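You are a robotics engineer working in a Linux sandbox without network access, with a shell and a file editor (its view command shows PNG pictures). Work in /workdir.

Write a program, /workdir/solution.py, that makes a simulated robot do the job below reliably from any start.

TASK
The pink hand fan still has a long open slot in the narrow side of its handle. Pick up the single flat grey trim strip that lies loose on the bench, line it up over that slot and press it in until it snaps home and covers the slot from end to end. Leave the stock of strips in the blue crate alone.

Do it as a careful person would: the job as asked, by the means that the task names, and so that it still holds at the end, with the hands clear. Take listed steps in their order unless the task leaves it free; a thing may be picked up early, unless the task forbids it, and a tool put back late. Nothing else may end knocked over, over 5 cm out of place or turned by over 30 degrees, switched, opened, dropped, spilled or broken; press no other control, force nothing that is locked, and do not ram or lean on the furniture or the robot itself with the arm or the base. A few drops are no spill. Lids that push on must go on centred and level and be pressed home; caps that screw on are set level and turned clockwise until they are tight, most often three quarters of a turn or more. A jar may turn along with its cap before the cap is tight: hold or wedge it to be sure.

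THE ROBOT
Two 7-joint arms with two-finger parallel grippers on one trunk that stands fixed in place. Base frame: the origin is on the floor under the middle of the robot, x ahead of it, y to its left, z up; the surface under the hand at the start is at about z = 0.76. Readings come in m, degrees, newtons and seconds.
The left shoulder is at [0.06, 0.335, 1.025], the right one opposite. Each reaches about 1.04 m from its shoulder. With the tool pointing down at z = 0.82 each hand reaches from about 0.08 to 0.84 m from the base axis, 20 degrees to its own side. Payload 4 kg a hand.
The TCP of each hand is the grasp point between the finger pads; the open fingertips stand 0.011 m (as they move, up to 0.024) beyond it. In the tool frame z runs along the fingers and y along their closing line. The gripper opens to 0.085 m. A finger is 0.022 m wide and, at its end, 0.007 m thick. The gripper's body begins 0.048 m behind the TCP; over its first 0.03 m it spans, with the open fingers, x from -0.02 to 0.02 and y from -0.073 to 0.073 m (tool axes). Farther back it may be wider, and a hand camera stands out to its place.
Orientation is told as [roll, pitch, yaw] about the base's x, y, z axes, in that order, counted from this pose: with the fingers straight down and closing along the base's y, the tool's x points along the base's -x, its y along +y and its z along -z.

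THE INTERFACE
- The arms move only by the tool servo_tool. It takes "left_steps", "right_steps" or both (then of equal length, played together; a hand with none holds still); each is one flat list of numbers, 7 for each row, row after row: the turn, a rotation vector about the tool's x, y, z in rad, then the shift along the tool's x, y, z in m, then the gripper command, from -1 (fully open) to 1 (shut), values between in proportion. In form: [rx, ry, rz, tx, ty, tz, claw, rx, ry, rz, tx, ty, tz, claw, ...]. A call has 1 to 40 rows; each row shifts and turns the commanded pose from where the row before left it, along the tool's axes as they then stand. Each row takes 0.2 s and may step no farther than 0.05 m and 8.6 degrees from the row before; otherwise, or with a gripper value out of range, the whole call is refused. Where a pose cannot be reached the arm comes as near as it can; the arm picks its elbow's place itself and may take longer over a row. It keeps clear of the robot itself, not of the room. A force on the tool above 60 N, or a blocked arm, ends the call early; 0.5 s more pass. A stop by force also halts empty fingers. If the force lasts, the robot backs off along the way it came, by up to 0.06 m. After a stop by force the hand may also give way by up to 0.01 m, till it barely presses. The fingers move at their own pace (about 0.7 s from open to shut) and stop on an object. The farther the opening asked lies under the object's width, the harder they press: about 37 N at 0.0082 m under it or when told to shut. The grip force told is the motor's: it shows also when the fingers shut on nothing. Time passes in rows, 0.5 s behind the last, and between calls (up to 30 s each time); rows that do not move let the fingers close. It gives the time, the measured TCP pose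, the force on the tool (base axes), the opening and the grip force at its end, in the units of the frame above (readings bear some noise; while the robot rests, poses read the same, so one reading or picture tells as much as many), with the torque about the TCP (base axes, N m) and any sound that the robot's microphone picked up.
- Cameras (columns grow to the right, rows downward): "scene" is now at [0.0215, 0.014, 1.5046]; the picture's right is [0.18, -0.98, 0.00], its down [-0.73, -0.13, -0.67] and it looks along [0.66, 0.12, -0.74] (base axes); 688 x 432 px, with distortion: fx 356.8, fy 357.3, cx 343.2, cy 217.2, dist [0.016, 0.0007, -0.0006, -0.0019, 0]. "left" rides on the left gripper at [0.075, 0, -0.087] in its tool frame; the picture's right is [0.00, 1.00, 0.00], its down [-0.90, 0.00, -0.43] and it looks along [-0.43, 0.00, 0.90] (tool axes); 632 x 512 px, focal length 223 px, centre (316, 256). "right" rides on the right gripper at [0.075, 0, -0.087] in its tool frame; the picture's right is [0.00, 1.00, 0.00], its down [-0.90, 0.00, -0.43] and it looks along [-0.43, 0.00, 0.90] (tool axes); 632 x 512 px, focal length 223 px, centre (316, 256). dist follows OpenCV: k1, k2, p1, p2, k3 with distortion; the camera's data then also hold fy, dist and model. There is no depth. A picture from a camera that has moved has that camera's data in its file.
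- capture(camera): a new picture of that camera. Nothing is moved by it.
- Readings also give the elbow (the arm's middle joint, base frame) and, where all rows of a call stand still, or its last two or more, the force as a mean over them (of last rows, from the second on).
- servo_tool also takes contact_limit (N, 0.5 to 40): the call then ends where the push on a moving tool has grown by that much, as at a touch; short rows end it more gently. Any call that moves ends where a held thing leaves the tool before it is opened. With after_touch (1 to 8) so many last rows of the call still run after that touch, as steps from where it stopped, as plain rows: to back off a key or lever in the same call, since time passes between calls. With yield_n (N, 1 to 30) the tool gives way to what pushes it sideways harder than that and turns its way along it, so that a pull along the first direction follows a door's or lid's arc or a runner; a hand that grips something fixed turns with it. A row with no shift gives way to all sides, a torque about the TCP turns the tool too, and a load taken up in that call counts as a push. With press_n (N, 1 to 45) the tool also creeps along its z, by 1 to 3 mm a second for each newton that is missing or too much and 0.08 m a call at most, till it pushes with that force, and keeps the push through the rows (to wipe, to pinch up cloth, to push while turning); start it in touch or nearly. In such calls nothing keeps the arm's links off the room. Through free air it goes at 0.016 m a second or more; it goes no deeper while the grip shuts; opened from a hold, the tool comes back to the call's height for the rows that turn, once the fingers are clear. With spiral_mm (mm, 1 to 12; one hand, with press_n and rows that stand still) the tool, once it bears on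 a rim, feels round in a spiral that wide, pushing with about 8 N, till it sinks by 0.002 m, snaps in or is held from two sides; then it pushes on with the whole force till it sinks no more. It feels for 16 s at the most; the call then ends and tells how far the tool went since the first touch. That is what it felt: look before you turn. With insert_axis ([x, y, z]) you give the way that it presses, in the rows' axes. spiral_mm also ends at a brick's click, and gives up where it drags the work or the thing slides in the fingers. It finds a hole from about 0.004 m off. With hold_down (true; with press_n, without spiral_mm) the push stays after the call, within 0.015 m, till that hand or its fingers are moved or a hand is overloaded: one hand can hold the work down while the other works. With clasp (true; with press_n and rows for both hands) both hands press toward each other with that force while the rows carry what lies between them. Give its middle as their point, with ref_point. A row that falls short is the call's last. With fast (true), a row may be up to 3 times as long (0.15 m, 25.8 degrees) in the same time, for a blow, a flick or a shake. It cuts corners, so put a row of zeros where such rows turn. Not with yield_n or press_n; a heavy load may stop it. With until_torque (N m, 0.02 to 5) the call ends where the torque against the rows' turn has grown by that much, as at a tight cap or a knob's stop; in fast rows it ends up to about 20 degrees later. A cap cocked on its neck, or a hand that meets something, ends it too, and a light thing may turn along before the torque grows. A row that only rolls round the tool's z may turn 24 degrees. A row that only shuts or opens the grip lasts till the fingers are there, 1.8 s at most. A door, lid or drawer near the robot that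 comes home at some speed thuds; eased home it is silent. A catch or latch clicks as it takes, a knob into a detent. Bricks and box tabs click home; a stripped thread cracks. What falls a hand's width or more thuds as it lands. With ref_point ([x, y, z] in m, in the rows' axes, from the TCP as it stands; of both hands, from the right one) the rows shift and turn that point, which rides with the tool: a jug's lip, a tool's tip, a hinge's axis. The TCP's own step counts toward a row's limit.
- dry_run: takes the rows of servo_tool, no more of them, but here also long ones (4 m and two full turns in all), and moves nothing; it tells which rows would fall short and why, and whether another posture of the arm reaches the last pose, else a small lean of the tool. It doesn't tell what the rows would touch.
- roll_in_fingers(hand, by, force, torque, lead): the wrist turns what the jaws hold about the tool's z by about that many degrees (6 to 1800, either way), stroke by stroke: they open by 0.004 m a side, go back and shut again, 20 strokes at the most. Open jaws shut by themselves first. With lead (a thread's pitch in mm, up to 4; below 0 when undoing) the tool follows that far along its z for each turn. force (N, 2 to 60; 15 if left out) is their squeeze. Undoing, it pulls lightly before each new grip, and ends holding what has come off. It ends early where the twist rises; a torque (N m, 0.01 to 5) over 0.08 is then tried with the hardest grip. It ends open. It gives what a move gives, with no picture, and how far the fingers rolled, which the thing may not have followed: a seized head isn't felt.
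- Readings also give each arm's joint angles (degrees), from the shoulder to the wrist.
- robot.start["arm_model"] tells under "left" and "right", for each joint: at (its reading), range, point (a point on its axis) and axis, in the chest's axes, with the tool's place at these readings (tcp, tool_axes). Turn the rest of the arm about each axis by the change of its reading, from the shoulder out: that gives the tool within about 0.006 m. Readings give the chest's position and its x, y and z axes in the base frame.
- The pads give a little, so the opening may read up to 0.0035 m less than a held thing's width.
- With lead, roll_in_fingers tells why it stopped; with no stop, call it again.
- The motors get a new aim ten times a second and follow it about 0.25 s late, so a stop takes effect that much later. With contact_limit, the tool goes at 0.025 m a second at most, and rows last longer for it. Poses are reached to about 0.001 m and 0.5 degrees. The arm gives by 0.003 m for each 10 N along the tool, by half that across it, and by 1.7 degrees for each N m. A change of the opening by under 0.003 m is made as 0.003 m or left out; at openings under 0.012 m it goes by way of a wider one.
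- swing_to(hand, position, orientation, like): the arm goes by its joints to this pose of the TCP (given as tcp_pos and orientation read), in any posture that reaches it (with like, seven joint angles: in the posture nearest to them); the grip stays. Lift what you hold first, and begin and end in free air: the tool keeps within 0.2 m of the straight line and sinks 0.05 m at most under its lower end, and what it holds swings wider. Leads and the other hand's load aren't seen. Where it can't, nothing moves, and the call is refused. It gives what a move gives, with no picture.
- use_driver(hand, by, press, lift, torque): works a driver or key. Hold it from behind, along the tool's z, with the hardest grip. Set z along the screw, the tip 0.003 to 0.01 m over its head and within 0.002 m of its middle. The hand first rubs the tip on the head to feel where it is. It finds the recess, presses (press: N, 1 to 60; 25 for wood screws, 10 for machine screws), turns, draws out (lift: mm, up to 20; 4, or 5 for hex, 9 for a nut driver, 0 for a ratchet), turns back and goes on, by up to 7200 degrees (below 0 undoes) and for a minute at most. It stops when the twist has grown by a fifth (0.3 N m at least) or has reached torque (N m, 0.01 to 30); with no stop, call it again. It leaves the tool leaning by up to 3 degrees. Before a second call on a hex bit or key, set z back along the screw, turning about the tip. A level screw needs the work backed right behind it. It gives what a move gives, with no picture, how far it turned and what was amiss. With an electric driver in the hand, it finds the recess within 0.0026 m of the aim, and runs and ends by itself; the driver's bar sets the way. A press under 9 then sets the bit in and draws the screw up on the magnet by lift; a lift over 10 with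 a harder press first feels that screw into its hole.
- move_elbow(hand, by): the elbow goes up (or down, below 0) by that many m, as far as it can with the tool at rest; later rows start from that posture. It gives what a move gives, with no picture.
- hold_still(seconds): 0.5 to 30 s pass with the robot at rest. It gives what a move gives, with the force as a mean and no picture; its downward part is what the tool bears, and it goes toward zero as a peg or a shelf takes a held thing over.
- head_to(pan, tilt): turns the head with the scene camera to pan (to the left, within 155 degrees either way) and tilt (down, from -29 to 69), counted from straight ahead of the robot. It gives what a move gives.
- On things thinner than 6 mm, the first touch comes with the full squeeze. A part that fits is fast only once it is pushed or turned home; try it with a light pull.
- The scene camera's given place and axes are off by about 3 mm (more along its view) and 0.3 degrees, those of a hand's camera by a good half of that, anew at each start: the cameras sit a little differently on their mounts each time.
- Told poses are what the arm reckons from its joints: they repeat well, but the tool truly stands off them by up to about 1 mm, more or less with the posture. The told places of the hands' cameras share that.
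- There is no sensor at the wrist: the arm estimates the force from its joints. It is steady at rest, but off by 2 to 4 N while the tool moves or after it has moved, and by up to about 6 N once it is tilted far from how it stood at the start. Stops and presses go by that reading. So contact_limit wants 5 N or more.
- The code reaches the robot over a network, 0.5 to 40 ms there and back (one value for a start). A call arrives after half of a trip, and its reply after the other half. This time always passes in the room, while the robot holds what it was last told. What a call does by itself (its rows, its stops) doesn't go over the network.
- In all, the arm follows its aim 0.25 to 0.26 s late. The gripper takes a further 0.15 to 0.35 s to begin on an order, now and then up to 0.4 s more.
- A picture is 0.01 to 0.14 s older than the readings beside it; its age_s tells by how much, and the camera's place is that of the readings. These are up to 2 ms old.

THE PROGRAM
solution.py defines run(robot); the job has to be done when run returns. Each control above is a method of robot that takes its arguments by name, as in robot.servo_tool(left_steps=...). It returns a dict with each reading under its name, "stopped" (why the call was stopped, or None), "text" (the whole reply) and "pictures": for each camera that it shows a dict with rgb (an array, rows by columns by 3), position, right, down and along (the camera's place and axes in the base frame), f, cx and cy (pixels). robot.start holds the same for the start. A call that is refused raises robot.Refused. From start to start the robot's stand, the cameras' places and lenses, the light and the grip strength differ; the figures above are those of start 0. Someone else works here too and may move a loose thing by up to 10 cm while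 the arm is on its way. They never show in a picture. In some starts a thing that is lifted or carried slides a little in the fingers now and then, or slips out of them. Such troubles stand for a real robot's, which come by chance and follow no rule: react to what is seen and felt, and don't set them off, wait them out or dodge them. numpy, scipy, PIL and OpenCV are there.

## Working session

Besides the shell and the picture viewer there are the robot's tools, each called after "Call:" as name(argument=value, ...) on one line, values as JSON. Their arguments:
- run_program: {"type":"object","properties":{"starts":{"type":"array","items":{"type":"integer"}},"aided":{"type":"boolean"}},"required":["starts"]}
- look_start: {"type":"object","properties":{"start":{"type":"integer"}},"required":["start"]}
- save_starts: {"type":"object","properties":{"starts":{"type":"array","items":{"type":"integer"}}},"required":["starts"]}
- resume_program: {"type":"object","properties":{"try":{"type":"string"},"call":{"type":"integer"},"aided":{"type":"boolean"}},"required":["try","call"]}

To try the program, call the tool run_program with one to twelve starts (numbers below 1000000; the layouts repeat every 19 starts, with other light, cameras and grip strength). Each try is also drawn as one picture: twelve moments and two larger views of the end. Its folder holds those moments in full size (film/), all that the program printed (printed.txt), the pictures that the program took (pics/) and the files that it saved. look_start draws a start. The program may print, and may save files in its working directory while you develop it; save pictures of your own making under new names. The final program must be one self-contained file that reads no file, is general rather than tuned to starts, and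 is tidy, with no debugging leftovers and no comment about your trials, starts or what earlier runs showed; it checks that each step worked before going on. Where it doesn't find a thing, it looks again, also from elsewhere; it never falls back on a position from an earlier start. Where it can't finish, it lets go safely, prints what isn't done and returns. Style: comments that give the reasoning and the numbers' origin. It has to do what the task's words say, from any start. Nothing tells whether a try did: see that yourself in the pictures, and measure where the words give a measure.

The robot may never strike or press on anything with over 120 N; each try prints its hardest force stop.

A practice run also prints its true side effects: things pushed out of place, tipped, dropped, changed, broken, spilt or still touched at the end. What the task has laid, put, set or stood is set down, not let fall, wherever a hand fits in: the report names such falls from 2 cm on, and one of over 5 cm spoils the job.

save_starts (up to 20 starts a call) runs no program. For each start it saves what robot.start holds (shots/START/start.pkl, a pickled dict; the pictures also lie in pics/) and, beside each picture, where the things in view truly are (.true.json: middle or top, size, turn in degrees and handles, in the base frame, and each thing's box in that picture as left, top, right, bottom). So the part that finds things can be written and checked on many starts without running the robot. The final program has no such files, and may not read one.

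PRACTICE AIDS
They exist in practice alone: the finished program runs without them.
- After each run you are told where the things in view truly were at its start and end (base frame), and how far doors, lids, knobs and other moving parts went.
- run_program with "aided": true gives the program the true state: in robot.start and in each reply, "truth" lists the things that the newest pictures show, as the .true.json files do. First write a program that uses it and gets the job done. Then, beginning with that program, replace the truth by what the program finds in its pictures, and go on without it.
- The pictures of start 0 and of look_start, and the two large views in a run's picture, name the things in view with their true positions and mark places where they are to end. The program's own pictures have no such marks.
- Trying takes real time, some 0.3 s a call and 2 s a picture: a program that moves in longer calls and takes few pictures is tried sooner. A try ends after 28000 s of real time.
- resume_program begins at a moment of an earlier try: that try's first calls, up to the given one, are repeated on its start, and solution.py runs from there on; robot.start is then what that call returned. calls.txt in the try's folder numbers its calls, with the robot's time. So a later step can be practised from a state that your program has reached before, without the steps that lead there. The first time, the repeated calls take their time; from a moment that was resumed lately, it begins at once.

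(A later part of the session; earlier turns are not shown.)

```bash
cd /workdir; ls; ls dev runs; cat dev/p1_vision.py
```

```text
dev
pics
runs
shots
solution.py
start0
dev:
base.py
calib.py
outline.py
p1_draft1.py
p1_vision.py
p2_arm.py
p2_draft1.py
p3_draft1.py
p3_job.py
rect.py
t1.py
t2.py
t_col.py
t_gamma.py
t_grip.py
t_hand.py
t_ring.py
t_scene.py
tlib.py
vis0.py
x1.py
x_head.py

runs:
002_start1
003_start0
004_start0
005_start0
006_start0
007_start0
008_start0
009_start0
010_start0
011_start0
012_start1
013_start10
013_start11
013_start12
013_start13
013_start2
013_start3
013_start4
013_start5
013_start6
013_start7
013_start8
013_start9
014_start3
015_start3
016_start3
017_start3
018_start1
019_start1
"""Snap the loose trim strip into the slot in the handle of the hand fan.

The head camera finds strip and fan roughly. The hand camera then measures both from straight
above, so that its mounting error is the same for both and cancels. The strip is pinched by its
long edges, lined up over the slot, let go just above it and pressed until the snap is heard.
Every round of the job begins with a fresh look at the strip, so a strip that was moved or has
slipped out of the fingers is taken up from wherever and however it lies.

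Lengths are in metres and angles in degrees. A pose is a 4 x 4 matrix in the base frame.
"""
import cv2
import numpy as np
from scipy.ndimage import gaussian_filter1d
from scipy.optimize import least_squares
from scipy.spatial.transform import Rotation

MM = 1e-3
BENCH_Z = 0.76                          # as stated; a fingertip measures it before it matters
BENCH_ZONE = (0.25, 1.10, -0.55, 0.55)  # x and y limits of the bench within the arms' reach

# Sizes of the two parts, measured in close pictures and by touch.
# Strip frame: the middle of its upper face, x toward the cut-out for the charging port.
STRIP_LENGTH, STRIP_WIDTH, STRIP_THICKNESS = 85 * MM, 14.3 * MM, 2 * MM
CUTOUT_X = 32.2 * MM
RING_X, RING_RADIUS = 22.4 * MM, 1.7 * MM  # a mark that only the outer face has
# Slot frame: the middle of the slot at the level of its rim, x toward the fan's head. The port
# lies at that end, so the strip is home where the two frames coincide.
SLOT_LENGTH, SLOT_WIDTH, SLOT_DEPTH = 71.2 * MM, 9.1 * MM, 2 * MM  # the dark opening in the recess
HANDLE_WIDTH, BUTT_X, BUTT_RADIUS = 23.9 * MM, -45.7 * MM, 10.5 * MM
NOSE_X, NOSE_RADIUS = 68.9 * MM, 10.7 * MM
HEAD_X, HEAD_WIDTH, HEAD_TOP = (71 * MM, 127 * MM), 58 * MM, 10 * MM
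RIM_HEIGHT = 42.4 * MM  # of the slot's middle over the bench
FAN_SLOPE = 3.2         # the fan rests on its butt and on its thicker head


# ---------------------------------------------------------------------------------------- poses

def pose(position=(0, 0, 0), heading=0.0, slope=0.0, roll=0.0):
    """A frame whose x axis points along heading and rises by slope."""
    matrix = np.eye(4)
    matrix[:3, :3] = Rotation.from_euler("ZYX", [heading, -slope, roll], degrees=True).as_matrix()
    matrix[:3, 3] = position
    return matrix


def angles(matrix):
    """Heading, slope and roll of a pose."""
    return Rotation.from_matrix(matrix[:3, :3]).as_euler("ZYX", degrees=True) * [1, -1, 1]


def place(matrix, points):
    return np.asarray(points) @ matrix[:3, :3].T + matrix[:3, 3]


def relative(frame, matrix):
    return np.linalg.inv(frame) @ matrix


def raised(matrix, by):
    return pose((0, 0, by)) @ matrix


def at_height(matrix, z):
    return raised(matrix, z - matrix[2, 3])


def wrap(angle):
    return (angle + 180) % 360 - 180


def agree(first, second, along, across, turn):
    """Whether two poses are the same seen from above, within these limits."""
    miss = relative(first, at_height(second, first[2, 3]))
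    return abs(miss[0, 3]) < along and abs(miss[1, 3]) < across and abs(angles(miss)[0]) < turn


# --------------------------------------------------------------------------------------- vision

class View:
    """A picture with its camera, split into the layers in which the parts stand out."""

    def __init__(self, picture):
        self.picture = picture
        self.position = np.asarray(picture["position"], float)
        self.axes = np.array([picture[name] for name in ("right", "down", "along")], float)
        red, green, blue = np.moveaxis(picture["rgb"].astype(np.float32), 2, 0)
        other = np.maximum(red, green)
        self.layers = {
            "grey": (red + green + blue) / 3,
            "blue": blue,
            "pale": np.minimum(red, blue),  # the pink fan, but not the red, green or blue things
            "bluish": blue - other,         # the strip, but not the white, pink or green things
            # The same with the camera's gamma undone, so that an edge shows where it truly is.
            "tint": 255 * ((blue / 255) ** 2.2 - (other / 255) ** 2.2),
        }

    def project(self, points):
        x, y, z = np.moveaxis((points - self.position) @ self.axes.T, -1, 0)
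        x, y = x / np.maximum(z, 0.01), y / np.maximum(z, 0.01)
        lens = self.picture
        if lens.get("dist") is not None:
            k1, k2, p1, p2, k3 = lens["dist"]
            r2 = x * x + y * y
            gain = 1 + r2 * (k1 + r2 * (k2 + r2 * k3))
            x, y = (x * gain + 2 * p1 * x * y + p2 * (r2 + 2 * x * x),
                    y * gain + 2 * p2 * x * y + p1 * (r2 + 2 * y * y))
        return np.stack([lens["cx"] + lens["f"] * x,
                         lens["cy"] + lens.get("fy", lens["f"]) * y], -1)

    def sample(self, layer, pixels):
        """The layer at a 2-D array of pixel positions; 0 outside the picture."""
        pixels = np.clip(pixels, -1e4, 1e4).astype(np.float32)
        return cv2.remap(self.layers[layer], pixels[..., 0], pixels[..., 1], cv2.INTER_CUBIC)

    def at(self, layer, points):
        return self.sample(layer, self.project(points))


def around(matrix, reach):
    x, y = matrix[:2, 3]
    return x - reach, x + reach, y - reach, y + reach


def level_grid(zone, height, cell):
    xs, ys = np.arange(zone[0], zone[1], cell), np.arange(zone[2], zone[3], cell)
    return np.stack(np.broadcast_arrays(xs[None, :], ys[:, None], height), -1)


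def stadium(x, y, length, width):
    """Distance outside a round-ended bar that lies along x."""
    return np.hypot(np.maximum(np.abs(x) - (length - width) / 2, 0), y) - width / 2


# A template gives a thing's brightness from above, and the area in which that is compared.

def strip_template(x, y):
    outside = stadium(x, y, STRIP_LENGTH, STRIP_WIDTH)
    return outside < 0, outside < 9 * MM


def upright_strip_template(x, y):
    outside = stadium(x, y, STRIP_LENGTH - STRIP_WIDTH / 2, 1.3 * STRIP_THICKNESS)
    return outside < 0, outside < 9 * MM


def slot_template(x, y):
    outside = stadium(x, y, SLOT_LENGTH, SLOT_WIDTH)
    return outside > 0, outside < 6 * MM


def fan_template(x, y):
    handle = stadium(x - (NOSE_X + BUTT_X) / 2, y, NOSE_X - BUTT_X, HANDLE_WIDTH)
    head = np.maximum(np.maximum(HEAD_X[0] - x, x - HEAD_X[1]), np.abs(y) - HEAD_WIDTH / 2)
    outside = np.minimum(handle, head)
    return (outside < 0) - 0.5 * (stadium(x, y, SLOT_LENGTH, SLOT_WIDTH) < 0), outside < 14 * MM


def match(view, layers, template, radius, grid, headings):
    """The best four (score, pose) of a template on a level grid, by normalised correlation.

    That score, at most 1, hardly depends on the light or a colour cast. layers gives each layer
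    with the contrast under which it is taken for mere grain; radius bounds the template.
    """
    cell = grid[0, 1, 0] - grid[0, 0, 0]
    plans = [(view.at(layer, grid), grain) for layer, grain in layers.items()]
    size = 2 * int(radius / cell) + 1
    u, v = np.meshgrid(*2 * [(np.arange(3 * size) - (3 * size - 1) / 2) * cell / 3])
    best, best_heading = np.full(grid.shape[:2], -1.0, np.float32), np.zeros(grid.shape[:2])
    for heading in headings:
        c, s = np.cos(np.radians(heading)), np.sin(np.radians(heading))
        shade, weight = (cv2.resize(np.float32(part), (size, size), interpolation=cv2.INTER_AREA)
                         for part in template(c * u + s * v, c * v - s * u))
        weight /= weight.sum()
        shade -= (weight * shade).sum()
        shade /= np.sqrt((weight * shade ** 2).sum())
        score = 0
        for plan, grain in plans:
            variance = cv2.filter2D(plan ** 2, -1, weight) - cv2.filter2D(plan, -1, weight) ** 2
            score += cv2.filter2D(plan, -1, weight * shade) / np.sqrt(np.abs(variance) + grain ** 2)
        best_heading[score > best] = heading
        best = np.maximum(best, score)
    peaks = np.argwhere(best == cv2.dilate(best, np.ones((int(0.05 / cell) | 1,) * 2)))
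    peaks = sorted(map(tuple, peaks), key=lambda peak: -best[peak])[:4]
    return [(best[peak] / len(plans), pose(grid[peak], best_heading[peak])) for peak in peaks]


def strip_candidates(view, zone, cell):
    grid = level_grid(zone, BENCH_Z + STRIP_THICKNESS, cell)
    return match(view, {"blue": 12, "bluish": 5}, strip_template, 53 * MM, grid, range(0, 180, 4))


def fan_candidates(view, zone, cell):
    grid = level_grid(zone, BENCH_Z + RIM_HEIGHT, cell)
    return match(view, {"pale": 20}, fan_template, 145 * MM, grid, range(0, 360, 5))


def outline(x0, x1, width, radius, z=0.0):
    """Rows of point and anticlockwise tangent round a rectangle with rounded corners."""
    rows = [(x, side * width / 2, z, -side, 0, 0)
            for x in np.arange(x0 + radius, x1 - radius, 1.5 * MM) for side in (1, -1)]
    for turn in np.radians(np.arange(5, 360, 10)):
        c, s = np.cos(turn), np.sin(turn)
        rows.append(((x1 - radius if c > 0 else x0 + radius) + radius * c,
                     np.sign(s) * (width / 2 - radius) + radius * s, z, -s, c, 0))
    return np.array(rows)


def handle_outline():
    body = outline(BUTT_X, 2 * NOSE_X, HANDLE_WIDTH, BUTT_RADIUS)
    nose = outline(0, NOSE_X, 2 * NOSE_RADIUS, NOSE_RADIUS)
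    taper = NOSE_X - NOSE_RADIUS  # the handle narrows just before its nose; that part is left out
    return np.vstack([body[body[:, 0] < taper - 6 * MM], nose[nose[:, 0] > taper + MM]])


STRIP_EDGE = outline(-STRIP_LENGTH / 2, STRIP_LENGTH / 2, STRIP_WIDTH, STRIP_WIDTH / 2)
SLOT_EDGE = outline(-SLOT_LENGTH / 2, SLOT_LENGTH / 2, SLOT_WIDTH, SLOT_WIDTH / 2, -SLOT_DEPTH)
HANDLE_EDGE = handle_outline()
# What the fingers neither hide nor shade while they hold the strip's middle.
STRIP_ENDS = STRIP_EDGE[np.abs(STRIP_EDGE[:, 0]) > 20 * MM]
HANDLE_ENDS = HANDLE_EDGE[(HANDLE_EDGE[:, 0] > 28 * MM) | (HANDLE_EDGE[:, 0] < -38 * MM)]


def find_edges(view, frame, edge, layer, step, search):
    """Across each outline point, the steepest rise (or fall, if step < 0) within search pixels."""
    pixels = view.project(place(frame, edge[:, :3]))
    tangent = view.project(place(frame, edge[:, :3] + 0.1 * MM * edge[:, 3:])) - pixels
    tangent /= np.linalg.norm(tangent, axis=1, keepdims=True)
    outward = tangent[:, ::-1] * [-1, 1]
    offsets = np.arange(-search - 2, search + 2.01, 0.25)  # 2 px spare each side for smoothing
    line = pixels[:, None] + outward[:, None] * offsets[:, None]
    profile = np.mean([view.sample(layer, line + k * tangent[:, None]) for k in (-0.7, 0, 0.7)], 0)
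    rise = 4 * np.sign(step) * gaussian_filter1d(profile, 2.0, axis=1, order=1)
    top = np.argmax(rise[:, 8:-8], 1) + 8
    before, peak, after = (rise[np.arange(len(top)), top + k] for k in (-1, 0, 1))
    vertex = np.clip((before - after) / np.minimum(before - 2 * peak + after, -1e-6), -2, 2) / 8
    return pixels + outward * (offsets[top] + vertex)[:, None], outward, peak > abs(step)


def fit(view, guess, edge, layer, step, doubt):
    """Move a pose till its outline lies on the picture's edges.

    step is the least change of the layer per pixel, outward, that counts as an edge. doubt is
    how far the guess may be off in its x, y, z (mm), heading, slope and roll. Gives the pose and
    the share of the outline that has an edge within 0.6 px.
    """
    doubt = np.r_[doubt, 0.4]  # the seventh unknown: bright things bloom by some tenths of a pixel
    values = np.zeros(7)

    def frame(values):
        return guess @ pose(values[:3] * MM, *values[3:6])

    def misses(values):
        return ((view.project(place(frame(values), edge[:, :3])) - found) * outward).sum(1) + values[6]

    def cost(values):
        # A Cauchy loss, so that edges of other things do not pull; it tightens with the search.
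        soft = 0.2 * search
        miss = misses(values)[clear]
        return np.r_[np.sign(miss) * np.sqrt(np.log1p((miss / soft) ** 2)) * soft / 0.3, values / doubt]

    for search in (9, 5, 3, 1.5) if doubt[:3].max() > 5 else (5, 3, 1.5):
        found, outward, clear = find_edges(view, frame(values), edge, layer, step, search)
        values = least_squares(cost, values, x_scale=np.minimum(doubt, 1), max_nfev=30).x
    share = np.mean(clear & (np.abs(misses(values)) < 0.6))
    DEBUG("    fit", len(edge), layer, round(share, 2), values.round(2))
    return frame(values), share


def fit_strip(view, guess, doubt, edge=STRIP_EDGE):
    """On the bench the strip shows by its brightness, on the pale fan only by its tint."""
    by_grey = fit(view, guess, edge, "grey", -6, doubt)
    if by_grey[1] > 0.85:
        return by_grey
    return max(by_grey, fit(view, guess, edge, "tint", -2, doubt), key=lambda result: result[1])


def fit_handle(view, slot, edge=HANDLE_EDGE):
    """The slot's pose from the handle's outline, for when the strip hides the slot itself."""
    slot, share = fit(view, slot, edge, "grey", -8, (3, 3, 2, 2, 0.1, 0.1))
    return slot if share > 0.75 else None


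def turned_to_cutout(view, strip):
    """The strip's pose with x toward its cut-out; None if it has none, and so is no strip."""
    along, across = np.array([-4, 0, 4])[:, None] * MM, np.linspace(-2.5, 2.5, 5) * MM
    dips = []
    for end in (1, -1):
        patch = np.stack(np.broadcast_arrays(end * (CUTOUT_X + along), across, 0), -1)
        before, middle, after = view.at("blue", place(strip, patch)).mean(1)
        dips.append((before + after) / 2 - middle)
    DEBUG("    cutout", np.round(dips))
    if abs(dips[0] - dips[1]) < 20:  # the cut-out is darker by 50 levels or more
        return None
    return strip @ pose(heading=0 if dips[0] > dips[1] else 180)


def shows_ring(view, strip):
    """Whether the outer face is up. Needs a view from 0.15 m or nearer."""
    turns = np.radians(np.arange(0, 360, 15))
    circle = np.stack([np.cos(turns), np.sin(turns), 0 * turns], -1)
    circles = (RING_RADIUS + np.array([-1.1, 0, 1.1]) * MM)[:, None, None] * circle
    contrasts = []
    for centre in level_grid((RING_X - 0.6 * MM, RING_X + 0.7 * MM, -0.3 * MM, 0.4 * MM), 0, 0.3 * MM).reshape(-1, 3):
        inside, on, outside = view.at("grey", place(strip, centre + circles)).mean(1)
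        contrasts.append(((inside + outside) / 2 - on) / max(on, 50))
    DEBUG("    ring", round(max(contrasts), 3))
    return max(contrasts) > 0.022  # the ring is 5 % darker or more, the grain about 1 %


def see_flat_strip(view, near):
    """The strip lying flat on the bench within 0.2 m of a place, or None."""
    for score, guess in strip_candidates(view, around(near, 0.2), 1.5 * MM)[:3]:
        DEBUG("  flat?", round(score, 2), guess[:3, 3], angles(guess)[0])
        if score > 0.4:
            strip, share = fit_strip(view, guess, (5, 5, 5, 4, 0.3, 0.3))
            strip = turned_to_cutout(view, strip)
            if share > 0.75 and strip is not None and abs(strip[2, 3] - guess[2, 3]) < 12 * MM:
                return strip
    return None


def see_strip_on_fan(view, slot):
    """The strip lying on the handle or in its recess, or None."""
    grid = level_grid(around(slot, 0.1), slot[2, 3] + STRIP_THICKNESS, MM)
    score, guess = match(view, {"bluish": 5}, strip_template, 53 * MM, grid, range(0, 180, 3))[0]
    DEBUG("  on fan?", round(score, 2), guess[:3, 3], angles(guess)[0])
    on_rim = relative(slot, guess)
    if score < 0.5 or not agree(pose(), pose(on_rim[:3, 3]), 50 * MM, HANDLE_WIDTH / 2, 1):
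        return None
    guess = slot @ pose((*on_rim[:2, 3], STRIP_THICKNESS), angles(on_rim)[0])
    strip, share = fit(view, guess, STRIP_EDGE, "tint", -2, (3, 3, 1, 3, 0.3, 0.3))
    return turned_to_cutout(view, strip) if share > 0.55 else None


def see_unsettled_strip(view, near):
    """Place and direction of a strip that stands on its edge or leans on something, or None."""
    for template, height in ((upright_strip_template, STRIP_WIDTH), (strip_template, RIM_HEIGHT / 2)):
        grid = level_grid(around(near, 0.15), BENCH_Z + height, MM)
        score, strip = match(view, {"blue": 12, "bluish": 3}, template, 53 * MM, grid, range(0, 180, 2))[0]
        DEBUG("  unsettled?", round(score, 2), strip[:3, 3], angles(strip)[0])
        if score > 0.55:
            return strip
    return None


def see_open_slot(view, near):
    """The slot's pose if the fan is within 0.25 m of a place and uncovered, or None."""
    for score, fan in fan_candidates(view, around(near, 0.25), 2 * MM)[:2]:
        DEBUG("  fan?", round(score, 2), fan[:3, 3], angles(fan)[0])
        if score > 0.5:
            grid = level_grid(around(fan, 60 * MM), fan[2, 3] - SLOT_DEPTH, MM)
            headings = angles(fan)[0] + np.linspace(-5, 5, 9)
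            guess = match(view, {"grey": 10}, slot_template, 43 * MM, grid, headings)[0][1]
            slot, share = fit(view, guess @ pose((0, 0, SLOT_DEPTH), slope=FAN_SLOPE),
                              SLOT_EDGE, "grey", 8, (5, 5, 5, 4, 0.2, 0.2))
            if share > 0.75:
                return slot
    return None


def bare_places(view):
    """Points of the bench with nothing to be seen within 0.11 m: room for strip and gripper."""
    cell = 4 * MM
    grid = level_grid(BENCH_ZONE, BENCH_Z + STRIP_THICKNESS, cell)
    grey = view.at("grey", grid)
    plain = (np.abs(grey - cv2.blur(grey, (9, 9))) < 18) & (grey > 0)  # the mats are mottled by 10
    room = cell * cv2.distanceTransform(np.pad(np.uint8(plain), 1), cv2.DIST_L2, 5)[1:-1, 1:-1]
    return grid[::5, ::5][room[::5, ::5] > 0.11]
```

```bash
cd /workdir; cat dev/p2_arm.py; echo -------------; cat dev/p3_job.py
```

```text
HAND_IN_TOOL = np.array([[1, 0, 0, -0.011], [0, -1, 0, 0], [0, 0, -1, 0.024], [0, 0, 0, 1.0]])
TOOL_IN_HAND = np.linalg.inv(HAND_IN_TOOL)
FULL_OPENING = 85 * MM


class Unfinished(Exception):
    pass


class Arm:
    def __init__(self, job, side):
        self.job, self.side = job, side
        self.sign = 1 if side == "left" else -1
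        self.opening = FULL_OPENING
        start = job.robot.start
        model = start["arm_model"][side]
        shoulder, elbow, wrist = (np.array(model["point"][joint]) for joint in (1, 3, 5))
        self.shoulder = shoulder + start["chest position"]
        self.span = np.linalg.norm(elbow - shoulder) + np.linalg.norm(wrist - elbow)
        self.hand_length = np.linalg.norm(np.array(model["tcp"]) - wrist)

    def reading(self, name):
        return np.array(self.job.readings[f"{self.side}_{name}"], float)

    def hand(self):
        tool = np.eye(4)
        tool[:3, :3] = Rotation.from_euler("xyz", self.reading("orientation"), degrees=True).as_matrix() * [-1, 1, -1]
        tool[:3, 3] = self.reading("tcp_pos")
        return tool @ HAND_IN_TOOL

    def bearing(self, point):
        x, y = point[:2] - self.shoulder[:2]
        return np.degrees(np.arctan2(y, x))

    def spare_reach(self, hand):
        wrist = place(hand @ TOOL_IN_HAND, (0, 0, -self.hand_length))
        if abs(wrap(angles(hand)[0] - self.bearing(wrist))) > 125:
            return -1.0
        return self.span - np.linalg.norm(wrist - self.shoulder)

    def coordinates(self, hand):
        heading, lean, roll = angles(hand)
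        middle = -25 * self.sign
        return np.r_[hand[:3, 3], middle + wrap(heading - middle), lean, roll]

    def rows(self, waypoints, step):
        rows, here = [], self.hand()
        for target in waypoints:
            start, end = self.coordinates(here), self.coordinates(target)
            count = int(max(np.linalg.norm(end[:3] - start[:3]) / step, np.abs(end[3:] - start[3:]).sum() / 8)) + 1
            for along in np.linspace(start, end, count + 1)[1:]:
                there = pose(along[:3], *along[3:])
                change = relative(here @ TOOL_IN_HAND, there @ TOOL_IN_HAND)
                rows.append([*Rotation.from_matrix(change[:3, :3]).as_rotvec(), *change[:3, 3],
                             1 - 2 * self.opening / FULL_OPENING])
                here = there
        return rows

    def go(self, *waypoints, step=0.04, **limits):
        rows = self.rows(waypoints, step)
        for first in range(0, len(rows), 40):
            steps = [float(value) for row in rows[first:first + 40] for value in row]
            self.job.note(self.job.robot.servo_tool(**{f"{self.side}_steps": steps}, **limits))
            if self.job.readings["stopped"]:
                DEBUG("  stopped:", self.job.readings["stopped"][:90])
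                return False
        return True

    def shifted(self, shift):
        return pose(shift) @ self.hand()

    def fingers(self, opening):
        self.opening = opening
        self.go(self.hand())

    def look(self):
        reply = self.job.robot.capture(camera=self.side)
        TRUTH(reply)
        return View(reply["pictures"][self.side])

    def touch_down(self, depth):
        floor = self.hand()[2, 3] - depth
        for _ in range(5):
            before = self.hand()[2, 3]
            if self.go(self.shifted((0, 0, floor - before)), step=MM, contact_limit=5):
                return False
            DEBUG("  touch", self.hand()[:3, 3], self.reading("wrist_force"))
            if before - self.hand()[2, 3] < 0.6 * MM:
                return True
        return False

    def land(self, target, tolerance):
        """Re-land until the told pose is within tolerance (x, y, z in the target's axes)."""
        gain = 1.0
        for attempt in range(12):
            miss = relative(target, self.hand())
            if (np.abs(miss[:3, 3]) < tolerance).all() and abs(angles(miss)[0]) < 0.2:
                break
            aim = self.hand() @ pose(-gain * miss[:3, 3], *(-gain * angles(miss)))
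            self.go(pose(aim[:3, :3] @ np.array([-2, 2.5, 0]) * MM + [0, 0, 2 * MM]) @ aim, aim)
            gain = 0.5
        DEBUG("  landed", attempt, relative(target, self.hand())[:3, 3] * 1e3)
-------------


GRIP_OPENING = 8.5 * MM
import os
_rng=np.random.default_rng()
TEST_OFFSET = np.zeros(3)
HOVER=3.5*MM
def TRUTH(reply):
    for t in reply.get('truth') or []:
        if t['name'] in ('trim strip','screwless hand fan'):
            print('   TRUE',t['name'],t['centre'],t['yaw'],t['tilt'],t['foot_top_z'])



class Job:
    def __init__(self, robot):
        self.robot, self.readings = robot, robot.start
        self.arms = [Arm(self, side) for side in ("left", "right")]
        self.snapped = False

    def note(self, reply):
        self.readings = reply
        if reply.get("heard"):
            DEBUG("  heard", reply["heard"], reply["t"])
        self.snapped |= "snap" in str(reply.get("heard", ""))

    def park(self, arm):
        arm.go(arm.shifted((0, 0, max(0, 0.9 - arm.hand()[2, 3]))), pose((0.40, 0.42 * arm.sign, 1.03), -100 * arm.sign))

    def survey(self):
        for arm in self.arms:
            self.park(arm)
        self.note(self.robot.head_to(pan=0, tilt=45))
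        view = View(self.robot.capture(camera="scene")["pictures"]["scene"])
        fans, strips = fan_candidates(view, BENCH_ZONE, 3 * MM), strip_candidates(view, BENCH_ZONE, 3 * MM)
        DEBUG("survey", [(round(s, 2), p[:2, 3]) for s, p in fans[:2] + strips[:2]])
        self.slot, self.strip = fans[0][1] @ pose(slope=FAN_SLOPE), strips[0][1]

    def peer_at(self, arm, thing):
        heading = arm.bearing(thing[:3, 3])
        for lean in (32, 40, 48, 56):
            hand = pose((*thing[:2, 3], BENCH_Z + 0.10), heading) @ pose((-0.06, 0, 0), slope=lean)
            if arm.spare_reach(hand) > 0.015:
                break
        arm.opening = FULL_OPENING
        arm.go(hand)
        return arm.look()

    def plan(self):
        options = []
        for arm in self.arms:
            for turn in (0, 180):
                for lean in range(14, 52, 3):
                    hold = pose((0, 0, -STRIP_THICKNESS), turn, lean)
                    spare = min(arm.spare_reach(pose((0, 0, lift)) @ thing @ hold)
                                for thing in (self.strip, self.slot) for lift in (0, 0.06))
                    if spare > 0.012:
                        options.append((abs(lean - 32) + turn / 20 + 500 * max(0, 0.03 - spare), arm, hold))
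        if not options:
            raise Unfinished("out of reach")
        _, arm, hold = min(options, key=lambda option: option[0])
        DEBUG("plan", arm.side, angles(hold))
        return arm, hold

    def pick(self, arm, hold):
        arm.opening = FULL_OPENING
        arm.go(pose((0, 0, 0.07)) @ self.strip @ hold)
        strip = see_strip(arm.look(), self.strip, 0.17)
        if strip is None:
            return None
        moved = np.linalg.norm((strip - self.strip)[:2, 3]) > 0.01
        self.strip = strip
        if moved:
            return None
        arm.opening = 28 * MM
        arm.go(pose((0, 0, 14 * MM)) @ strip @ hold, step=0.02)
        strip, agreement = fit_loose_strip(arm.look(), strip)
        DEBUG("  close", agreement, strip[:3, 3], angles(strip))
        if agreement < 0.7:
            return None
        arm.opening = 23 * MM
        arm.go(pose((0, 0, 12 * MM)) @ strip @ hold)
        if not arm.touch_down(25 * MM):
            return None
        strip, agreement = fit_loose_strip(arm.look(), strip)
        DEBUG("  down", agreement, relative(arm.hand(), strip)[:3, 3] * 1e3)
        grip = relative(arm.hand(), strip)
        arm.go(arm.shifted((0, 0, 0.5 * MM)))
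        arm.fingers(GRIP_OPENING)
        arm.go(arm.shifted((0, 0, 10 * MM)), step=4 * MM)
        DEBUG("  width", arm.reading("grip_width"), arm.reading("grasp_force"))
        return self.held_strip(arm, arm.look(), grip)

    def held_strip(self, arm, view, grip):
        if arm.reading("grip_width") < 11 * MM:
            return None
        strip, agreement = fit(view, arm.hand() @ grip, [(STRIP_ENDS, "grey", -1, 6)], [8, 3, 3, 1, 1, 0.2],
                               (9, 5, 3, 1.5))
        DEBUG("  held", round(agreement, 2), fit.last.round(2))
        return relative(arm.hand(), strip) if agreement > 0.7 else None

    def seat(self, arm, grip):
        def hand_for(x, y, z):
            return self.slot @ pose((x, y, z + STRIP_THICKNESS)) @ np.linalg.inv(grip)

        back = -0.05 * np.sign(grip[0, 0])
        side = 0.055 * np.sign(relative(self.slot, arm.hand())[1, 3])
        stage = hand_for(back, side, 25 * MM)
        arm.go(arm.shifted((0, 0, stage[2, 3] - arm.hand()[2, 3])), stage, step=0.02)
        view = arm.look()
        self.slot = see_slot(view, self.slot, 0.25)
        grip = self.held_strip(arm, view, grip)
        if grip is None or self.slot is None:
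            raise Unfinished("lost")
        arm.go(hand_for(0, 0, 25 * MM), hand_for(0, 0, 6 * MM), step=0.02)
        for attempt in range(8):
            view = arm.look()
            self.slot, agreement = fit(view, self.slot, [(HANDLE_ENDS, "grey", -1, 8)], [3, 3, 1, 2, 0.1, 0.1])
            DEBUG("  handle", round(agreement, 2), fit.last.round(2))
            strip, agreement = fit(view, arm.hand() @ grip, [(STRIP_ENDS, "tint", -1, 2)], [3, 3, 3, 1, 0.1, 0.1])
            DEBUG("  strip ", round(agreement, 2), fit.last.round(2))
            miss = relative(hand_for(*TEST_OFFSET[:2], HOVER) @ grip, arm.hand() @ grip)
            DEBUG("  miss", (miss[:3, 3] * 1e3).round(2), angles(miss).round(2))
            if (np.abs(miss[:3, 3]) < np.array([0.3, 0.2, 0.7]) * MM).all() and abs(angles(miss)[0]) < 0.25:
                break
            arm.land(hand_for(*TEST_OFFSET[:2], HOVER), np.array([0.3, 0.15, 0.5]) * MM)
        arm.fingers(20 * MM)
        arm.go(arm.shifted((0, 0, 12 * MM)), step=4 * MM)

    def inspect(self, arm):
        arm.fingers(60 * MM)
        view = arm.look()
        self.slot, agreement = fit(view, self.slot, [(HANDLE_EDGE, "grey", -1, 8)], [3, 3, 1, 2, 0.1, 0.1])
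        strip, agreement2 = fit(view, self.slot @ pose((0, 0, MM)), [(STRIP_EDGE, "tint", -1, 2)], [3, 3, 1, 2, 0.1, 0.1])
        miss = relative(self.slot, strip)
        DEBUG("inspect", round(agreement, 2), round(agreement2, 2), (miss[:3, 3] * 1e3).round(2), angles(miss).round(2))

    def press(self, arm, hold):
        arm.opening = 0
        arm.go(self.slot @ pose((0, 0, 12 * MM)) @ hold)
        arm.fingers(0)
        free = arm.reading("wrist_force")
        arm.touch_down(20 * MM)
        wound = np.zeros(3)
        for _ in range(12):
            force = arm.reading("wrist_force") - free
            DEBUG("  press", force, arm.hand()[:3, 3])
            if self.snapped or force[2] > 33:
                break
            shift = np.r_[0.2 * force[:2], -4] * MM
            arm.go(arm.shifted(shift), step=MM)
            wound += shift
        arm.go(arm.shifted(-wound), arm.shifted([0, 0, 15 * MM] - wound), step=4 * MM)

    def work(self):
        self.survey()
        for attempt in range(4):
            self.strip = see_strip(self.peer_at(self.arms[0], self.strip), self.strip, 0.2)
            arm, hold = self.plan()
            grip = self.pick(arm, hold)
            if grip is not None:
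                break
        self.seat(arm, grip)
        self.inspect(arm)
        self.press(arm, hold)
        self.inspect(arm)
        self.park(arm)
        print("snapped", self.snapped, "offset", TEST_OFFSET*1e3)


def run(robot):
    Job(robot).work()
```

```bash
cd /workdir; cat dev/x_head.py; echo -------------; cat dev/x1.py; echo ------; cat dev/tlib.py; echo -----; cat dev/t1.py; echo ----; cat dev/t2.py
```

```text
def resumed(robot):
    """dev only: a Job on a resumed try"""
    if "arm_model" not in robot.start:
        pts = lambda s: {"point": [[0,0,0],[0.0599,s*0.3354,0],[0,0,0],[0.1908,s*0.3384,0.3999],[0,0,0],[0.435,s*0.1498,0.3391],[0,0,0]], "tcp": [0.4349,s*0.1497,0.0296]}
        robot.start["arm_model"] = {"left": pts(1), "right": pts(-1)}
        robot.start.setdefault("chest position", [0, 0, 1.0247])
    return Job(robot)
-------------

def run(robot):
    job = resumed(robot); arm = job.arms[0]
    job.survey()
    job.strip = see_strip(job.peer_at(arm, job.strip), job.strip, 0.2)
    hold = pose((-0.034, 0, -STRIP_THICKNESS), 0, 50)
    grip = job.pick(arm, hold)
    foot = pose((0.55, 0.2, 0.762), -105)
    way = [foot @ pose((0, 0, 0.008), 0, -a) @ pose((-0.0425, 0, 0)) @ hold for a in range(0, 106, 15)]
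    arm.go(*way)
    arm.look()
    DEBUG(arm.hand()[:3,3], angles(arm.hand()), arm.reading("joint angles"), arm.reading("wrist_force"))
    arm.go(arm.shifted((0, 0, -0.005)))
    arm.fingers(0.04)
    arm.look()
    arm.go(arm.shifted((0, 0, 0.05)))
    near = foot @ pose((0.0425, 0, 0))
    arm.opening = 0.085
    arm.go(near @ pose((0, 0, 0.1), 0, 20))
    job.strip = see_strip(arm.look(), near, 0.2)
    arm.go(job.strip @ pose((0, 0, 0.03), 180, 32)); arm.look()
    arm, hold = job.plan()
    grip = job.pick(arm, hold)
    job.seat(arm, grip)
    job.inspect(arm)
    job.press(arm, hold)
    job.inspect(arm)
    print("snapped", job.snapped)
------
import sys, json, glob, pickle, time
from PIL import Image
exec(open('/workdir/dev/p1_vision.py').read())
VERB=[False]
def DEBUG(*a):
    if VERB[0]:
        with np.printoptions(precision=4, suppress=True, linewidth=200): print(*a)
def load(f):
    j=json.load(open(f.replace('.png','.json')))
    j['rgb']=np.array(Image.open(f).convert('RGB')); return View(j)
np.set_printoptions(precision=4, suppress=True, linewidth=200)
-----
exec(open('dev/tlib.py').read())
tiles=[]
for d in sorted(glob.glob('runs/013_*')):
    v=load(d+'/pics/005_scene.png')
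    t=time.time()
    S=strip_candidates(v,BENCH_ZONE,3*MM); F=fan_candidates(v,BENCH_ZONE,3*MM); P=bare_places(v)
    print(d,[(round(float(s),2),p[:2,3].round(2).tolist()) for s,p in S[:3]],len(P),round(time.time()-t,1))
    im=v.picture['rgb'].copy()
    for p in v.project(P): cv2.circle(im,(int(p[0]),int(p[1])),1,(255,255,0),-1)
    tiles.append(cv2.resize(im,(480,301)))
Image.fromarray(np.vstack([np.hstack(tiles[i:i+3]) for i in range(0,12,3)])).save('pics/bare.png')
----
exec(open('dev/tlib.py').read())
VERB[0]=True
X={0:0.8031,1:0.7031,2:0.7531}
for s in range(2,14):
    d=f'runs/013_start{s}'; fs=sorted(glob.glob(d+'/pics/*_left.png'))
    slot=pose((X[s%3],-0.0755,0.8024),-18,3.2); near=pose((X[s%3]-0.083,0.05,0.762))
    print('=====',s)
    v=load(fs[1]); st=see_flat_strip(v,near); sl=see_open_slot(v,slot); print(' peer',st is not None, sl[:3,3] if sl is not None else None)
    v=load(fs[2]); sl=see_open_slot(v,slot); print(' above',sl[:3,3] if sl is not None else None)
    v=load(fs[3]); st=fit_strip(v,st,(5,5,5,4,.3,.3))[0]; print(' ring',shows_ring(v,st))
    if s in (3,7): continue
    v=load(fs[-1]); st=see_strip_on_fan(v,slot); print(' onfan',None if st is None else (st[:3,3],angles(st)))
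```

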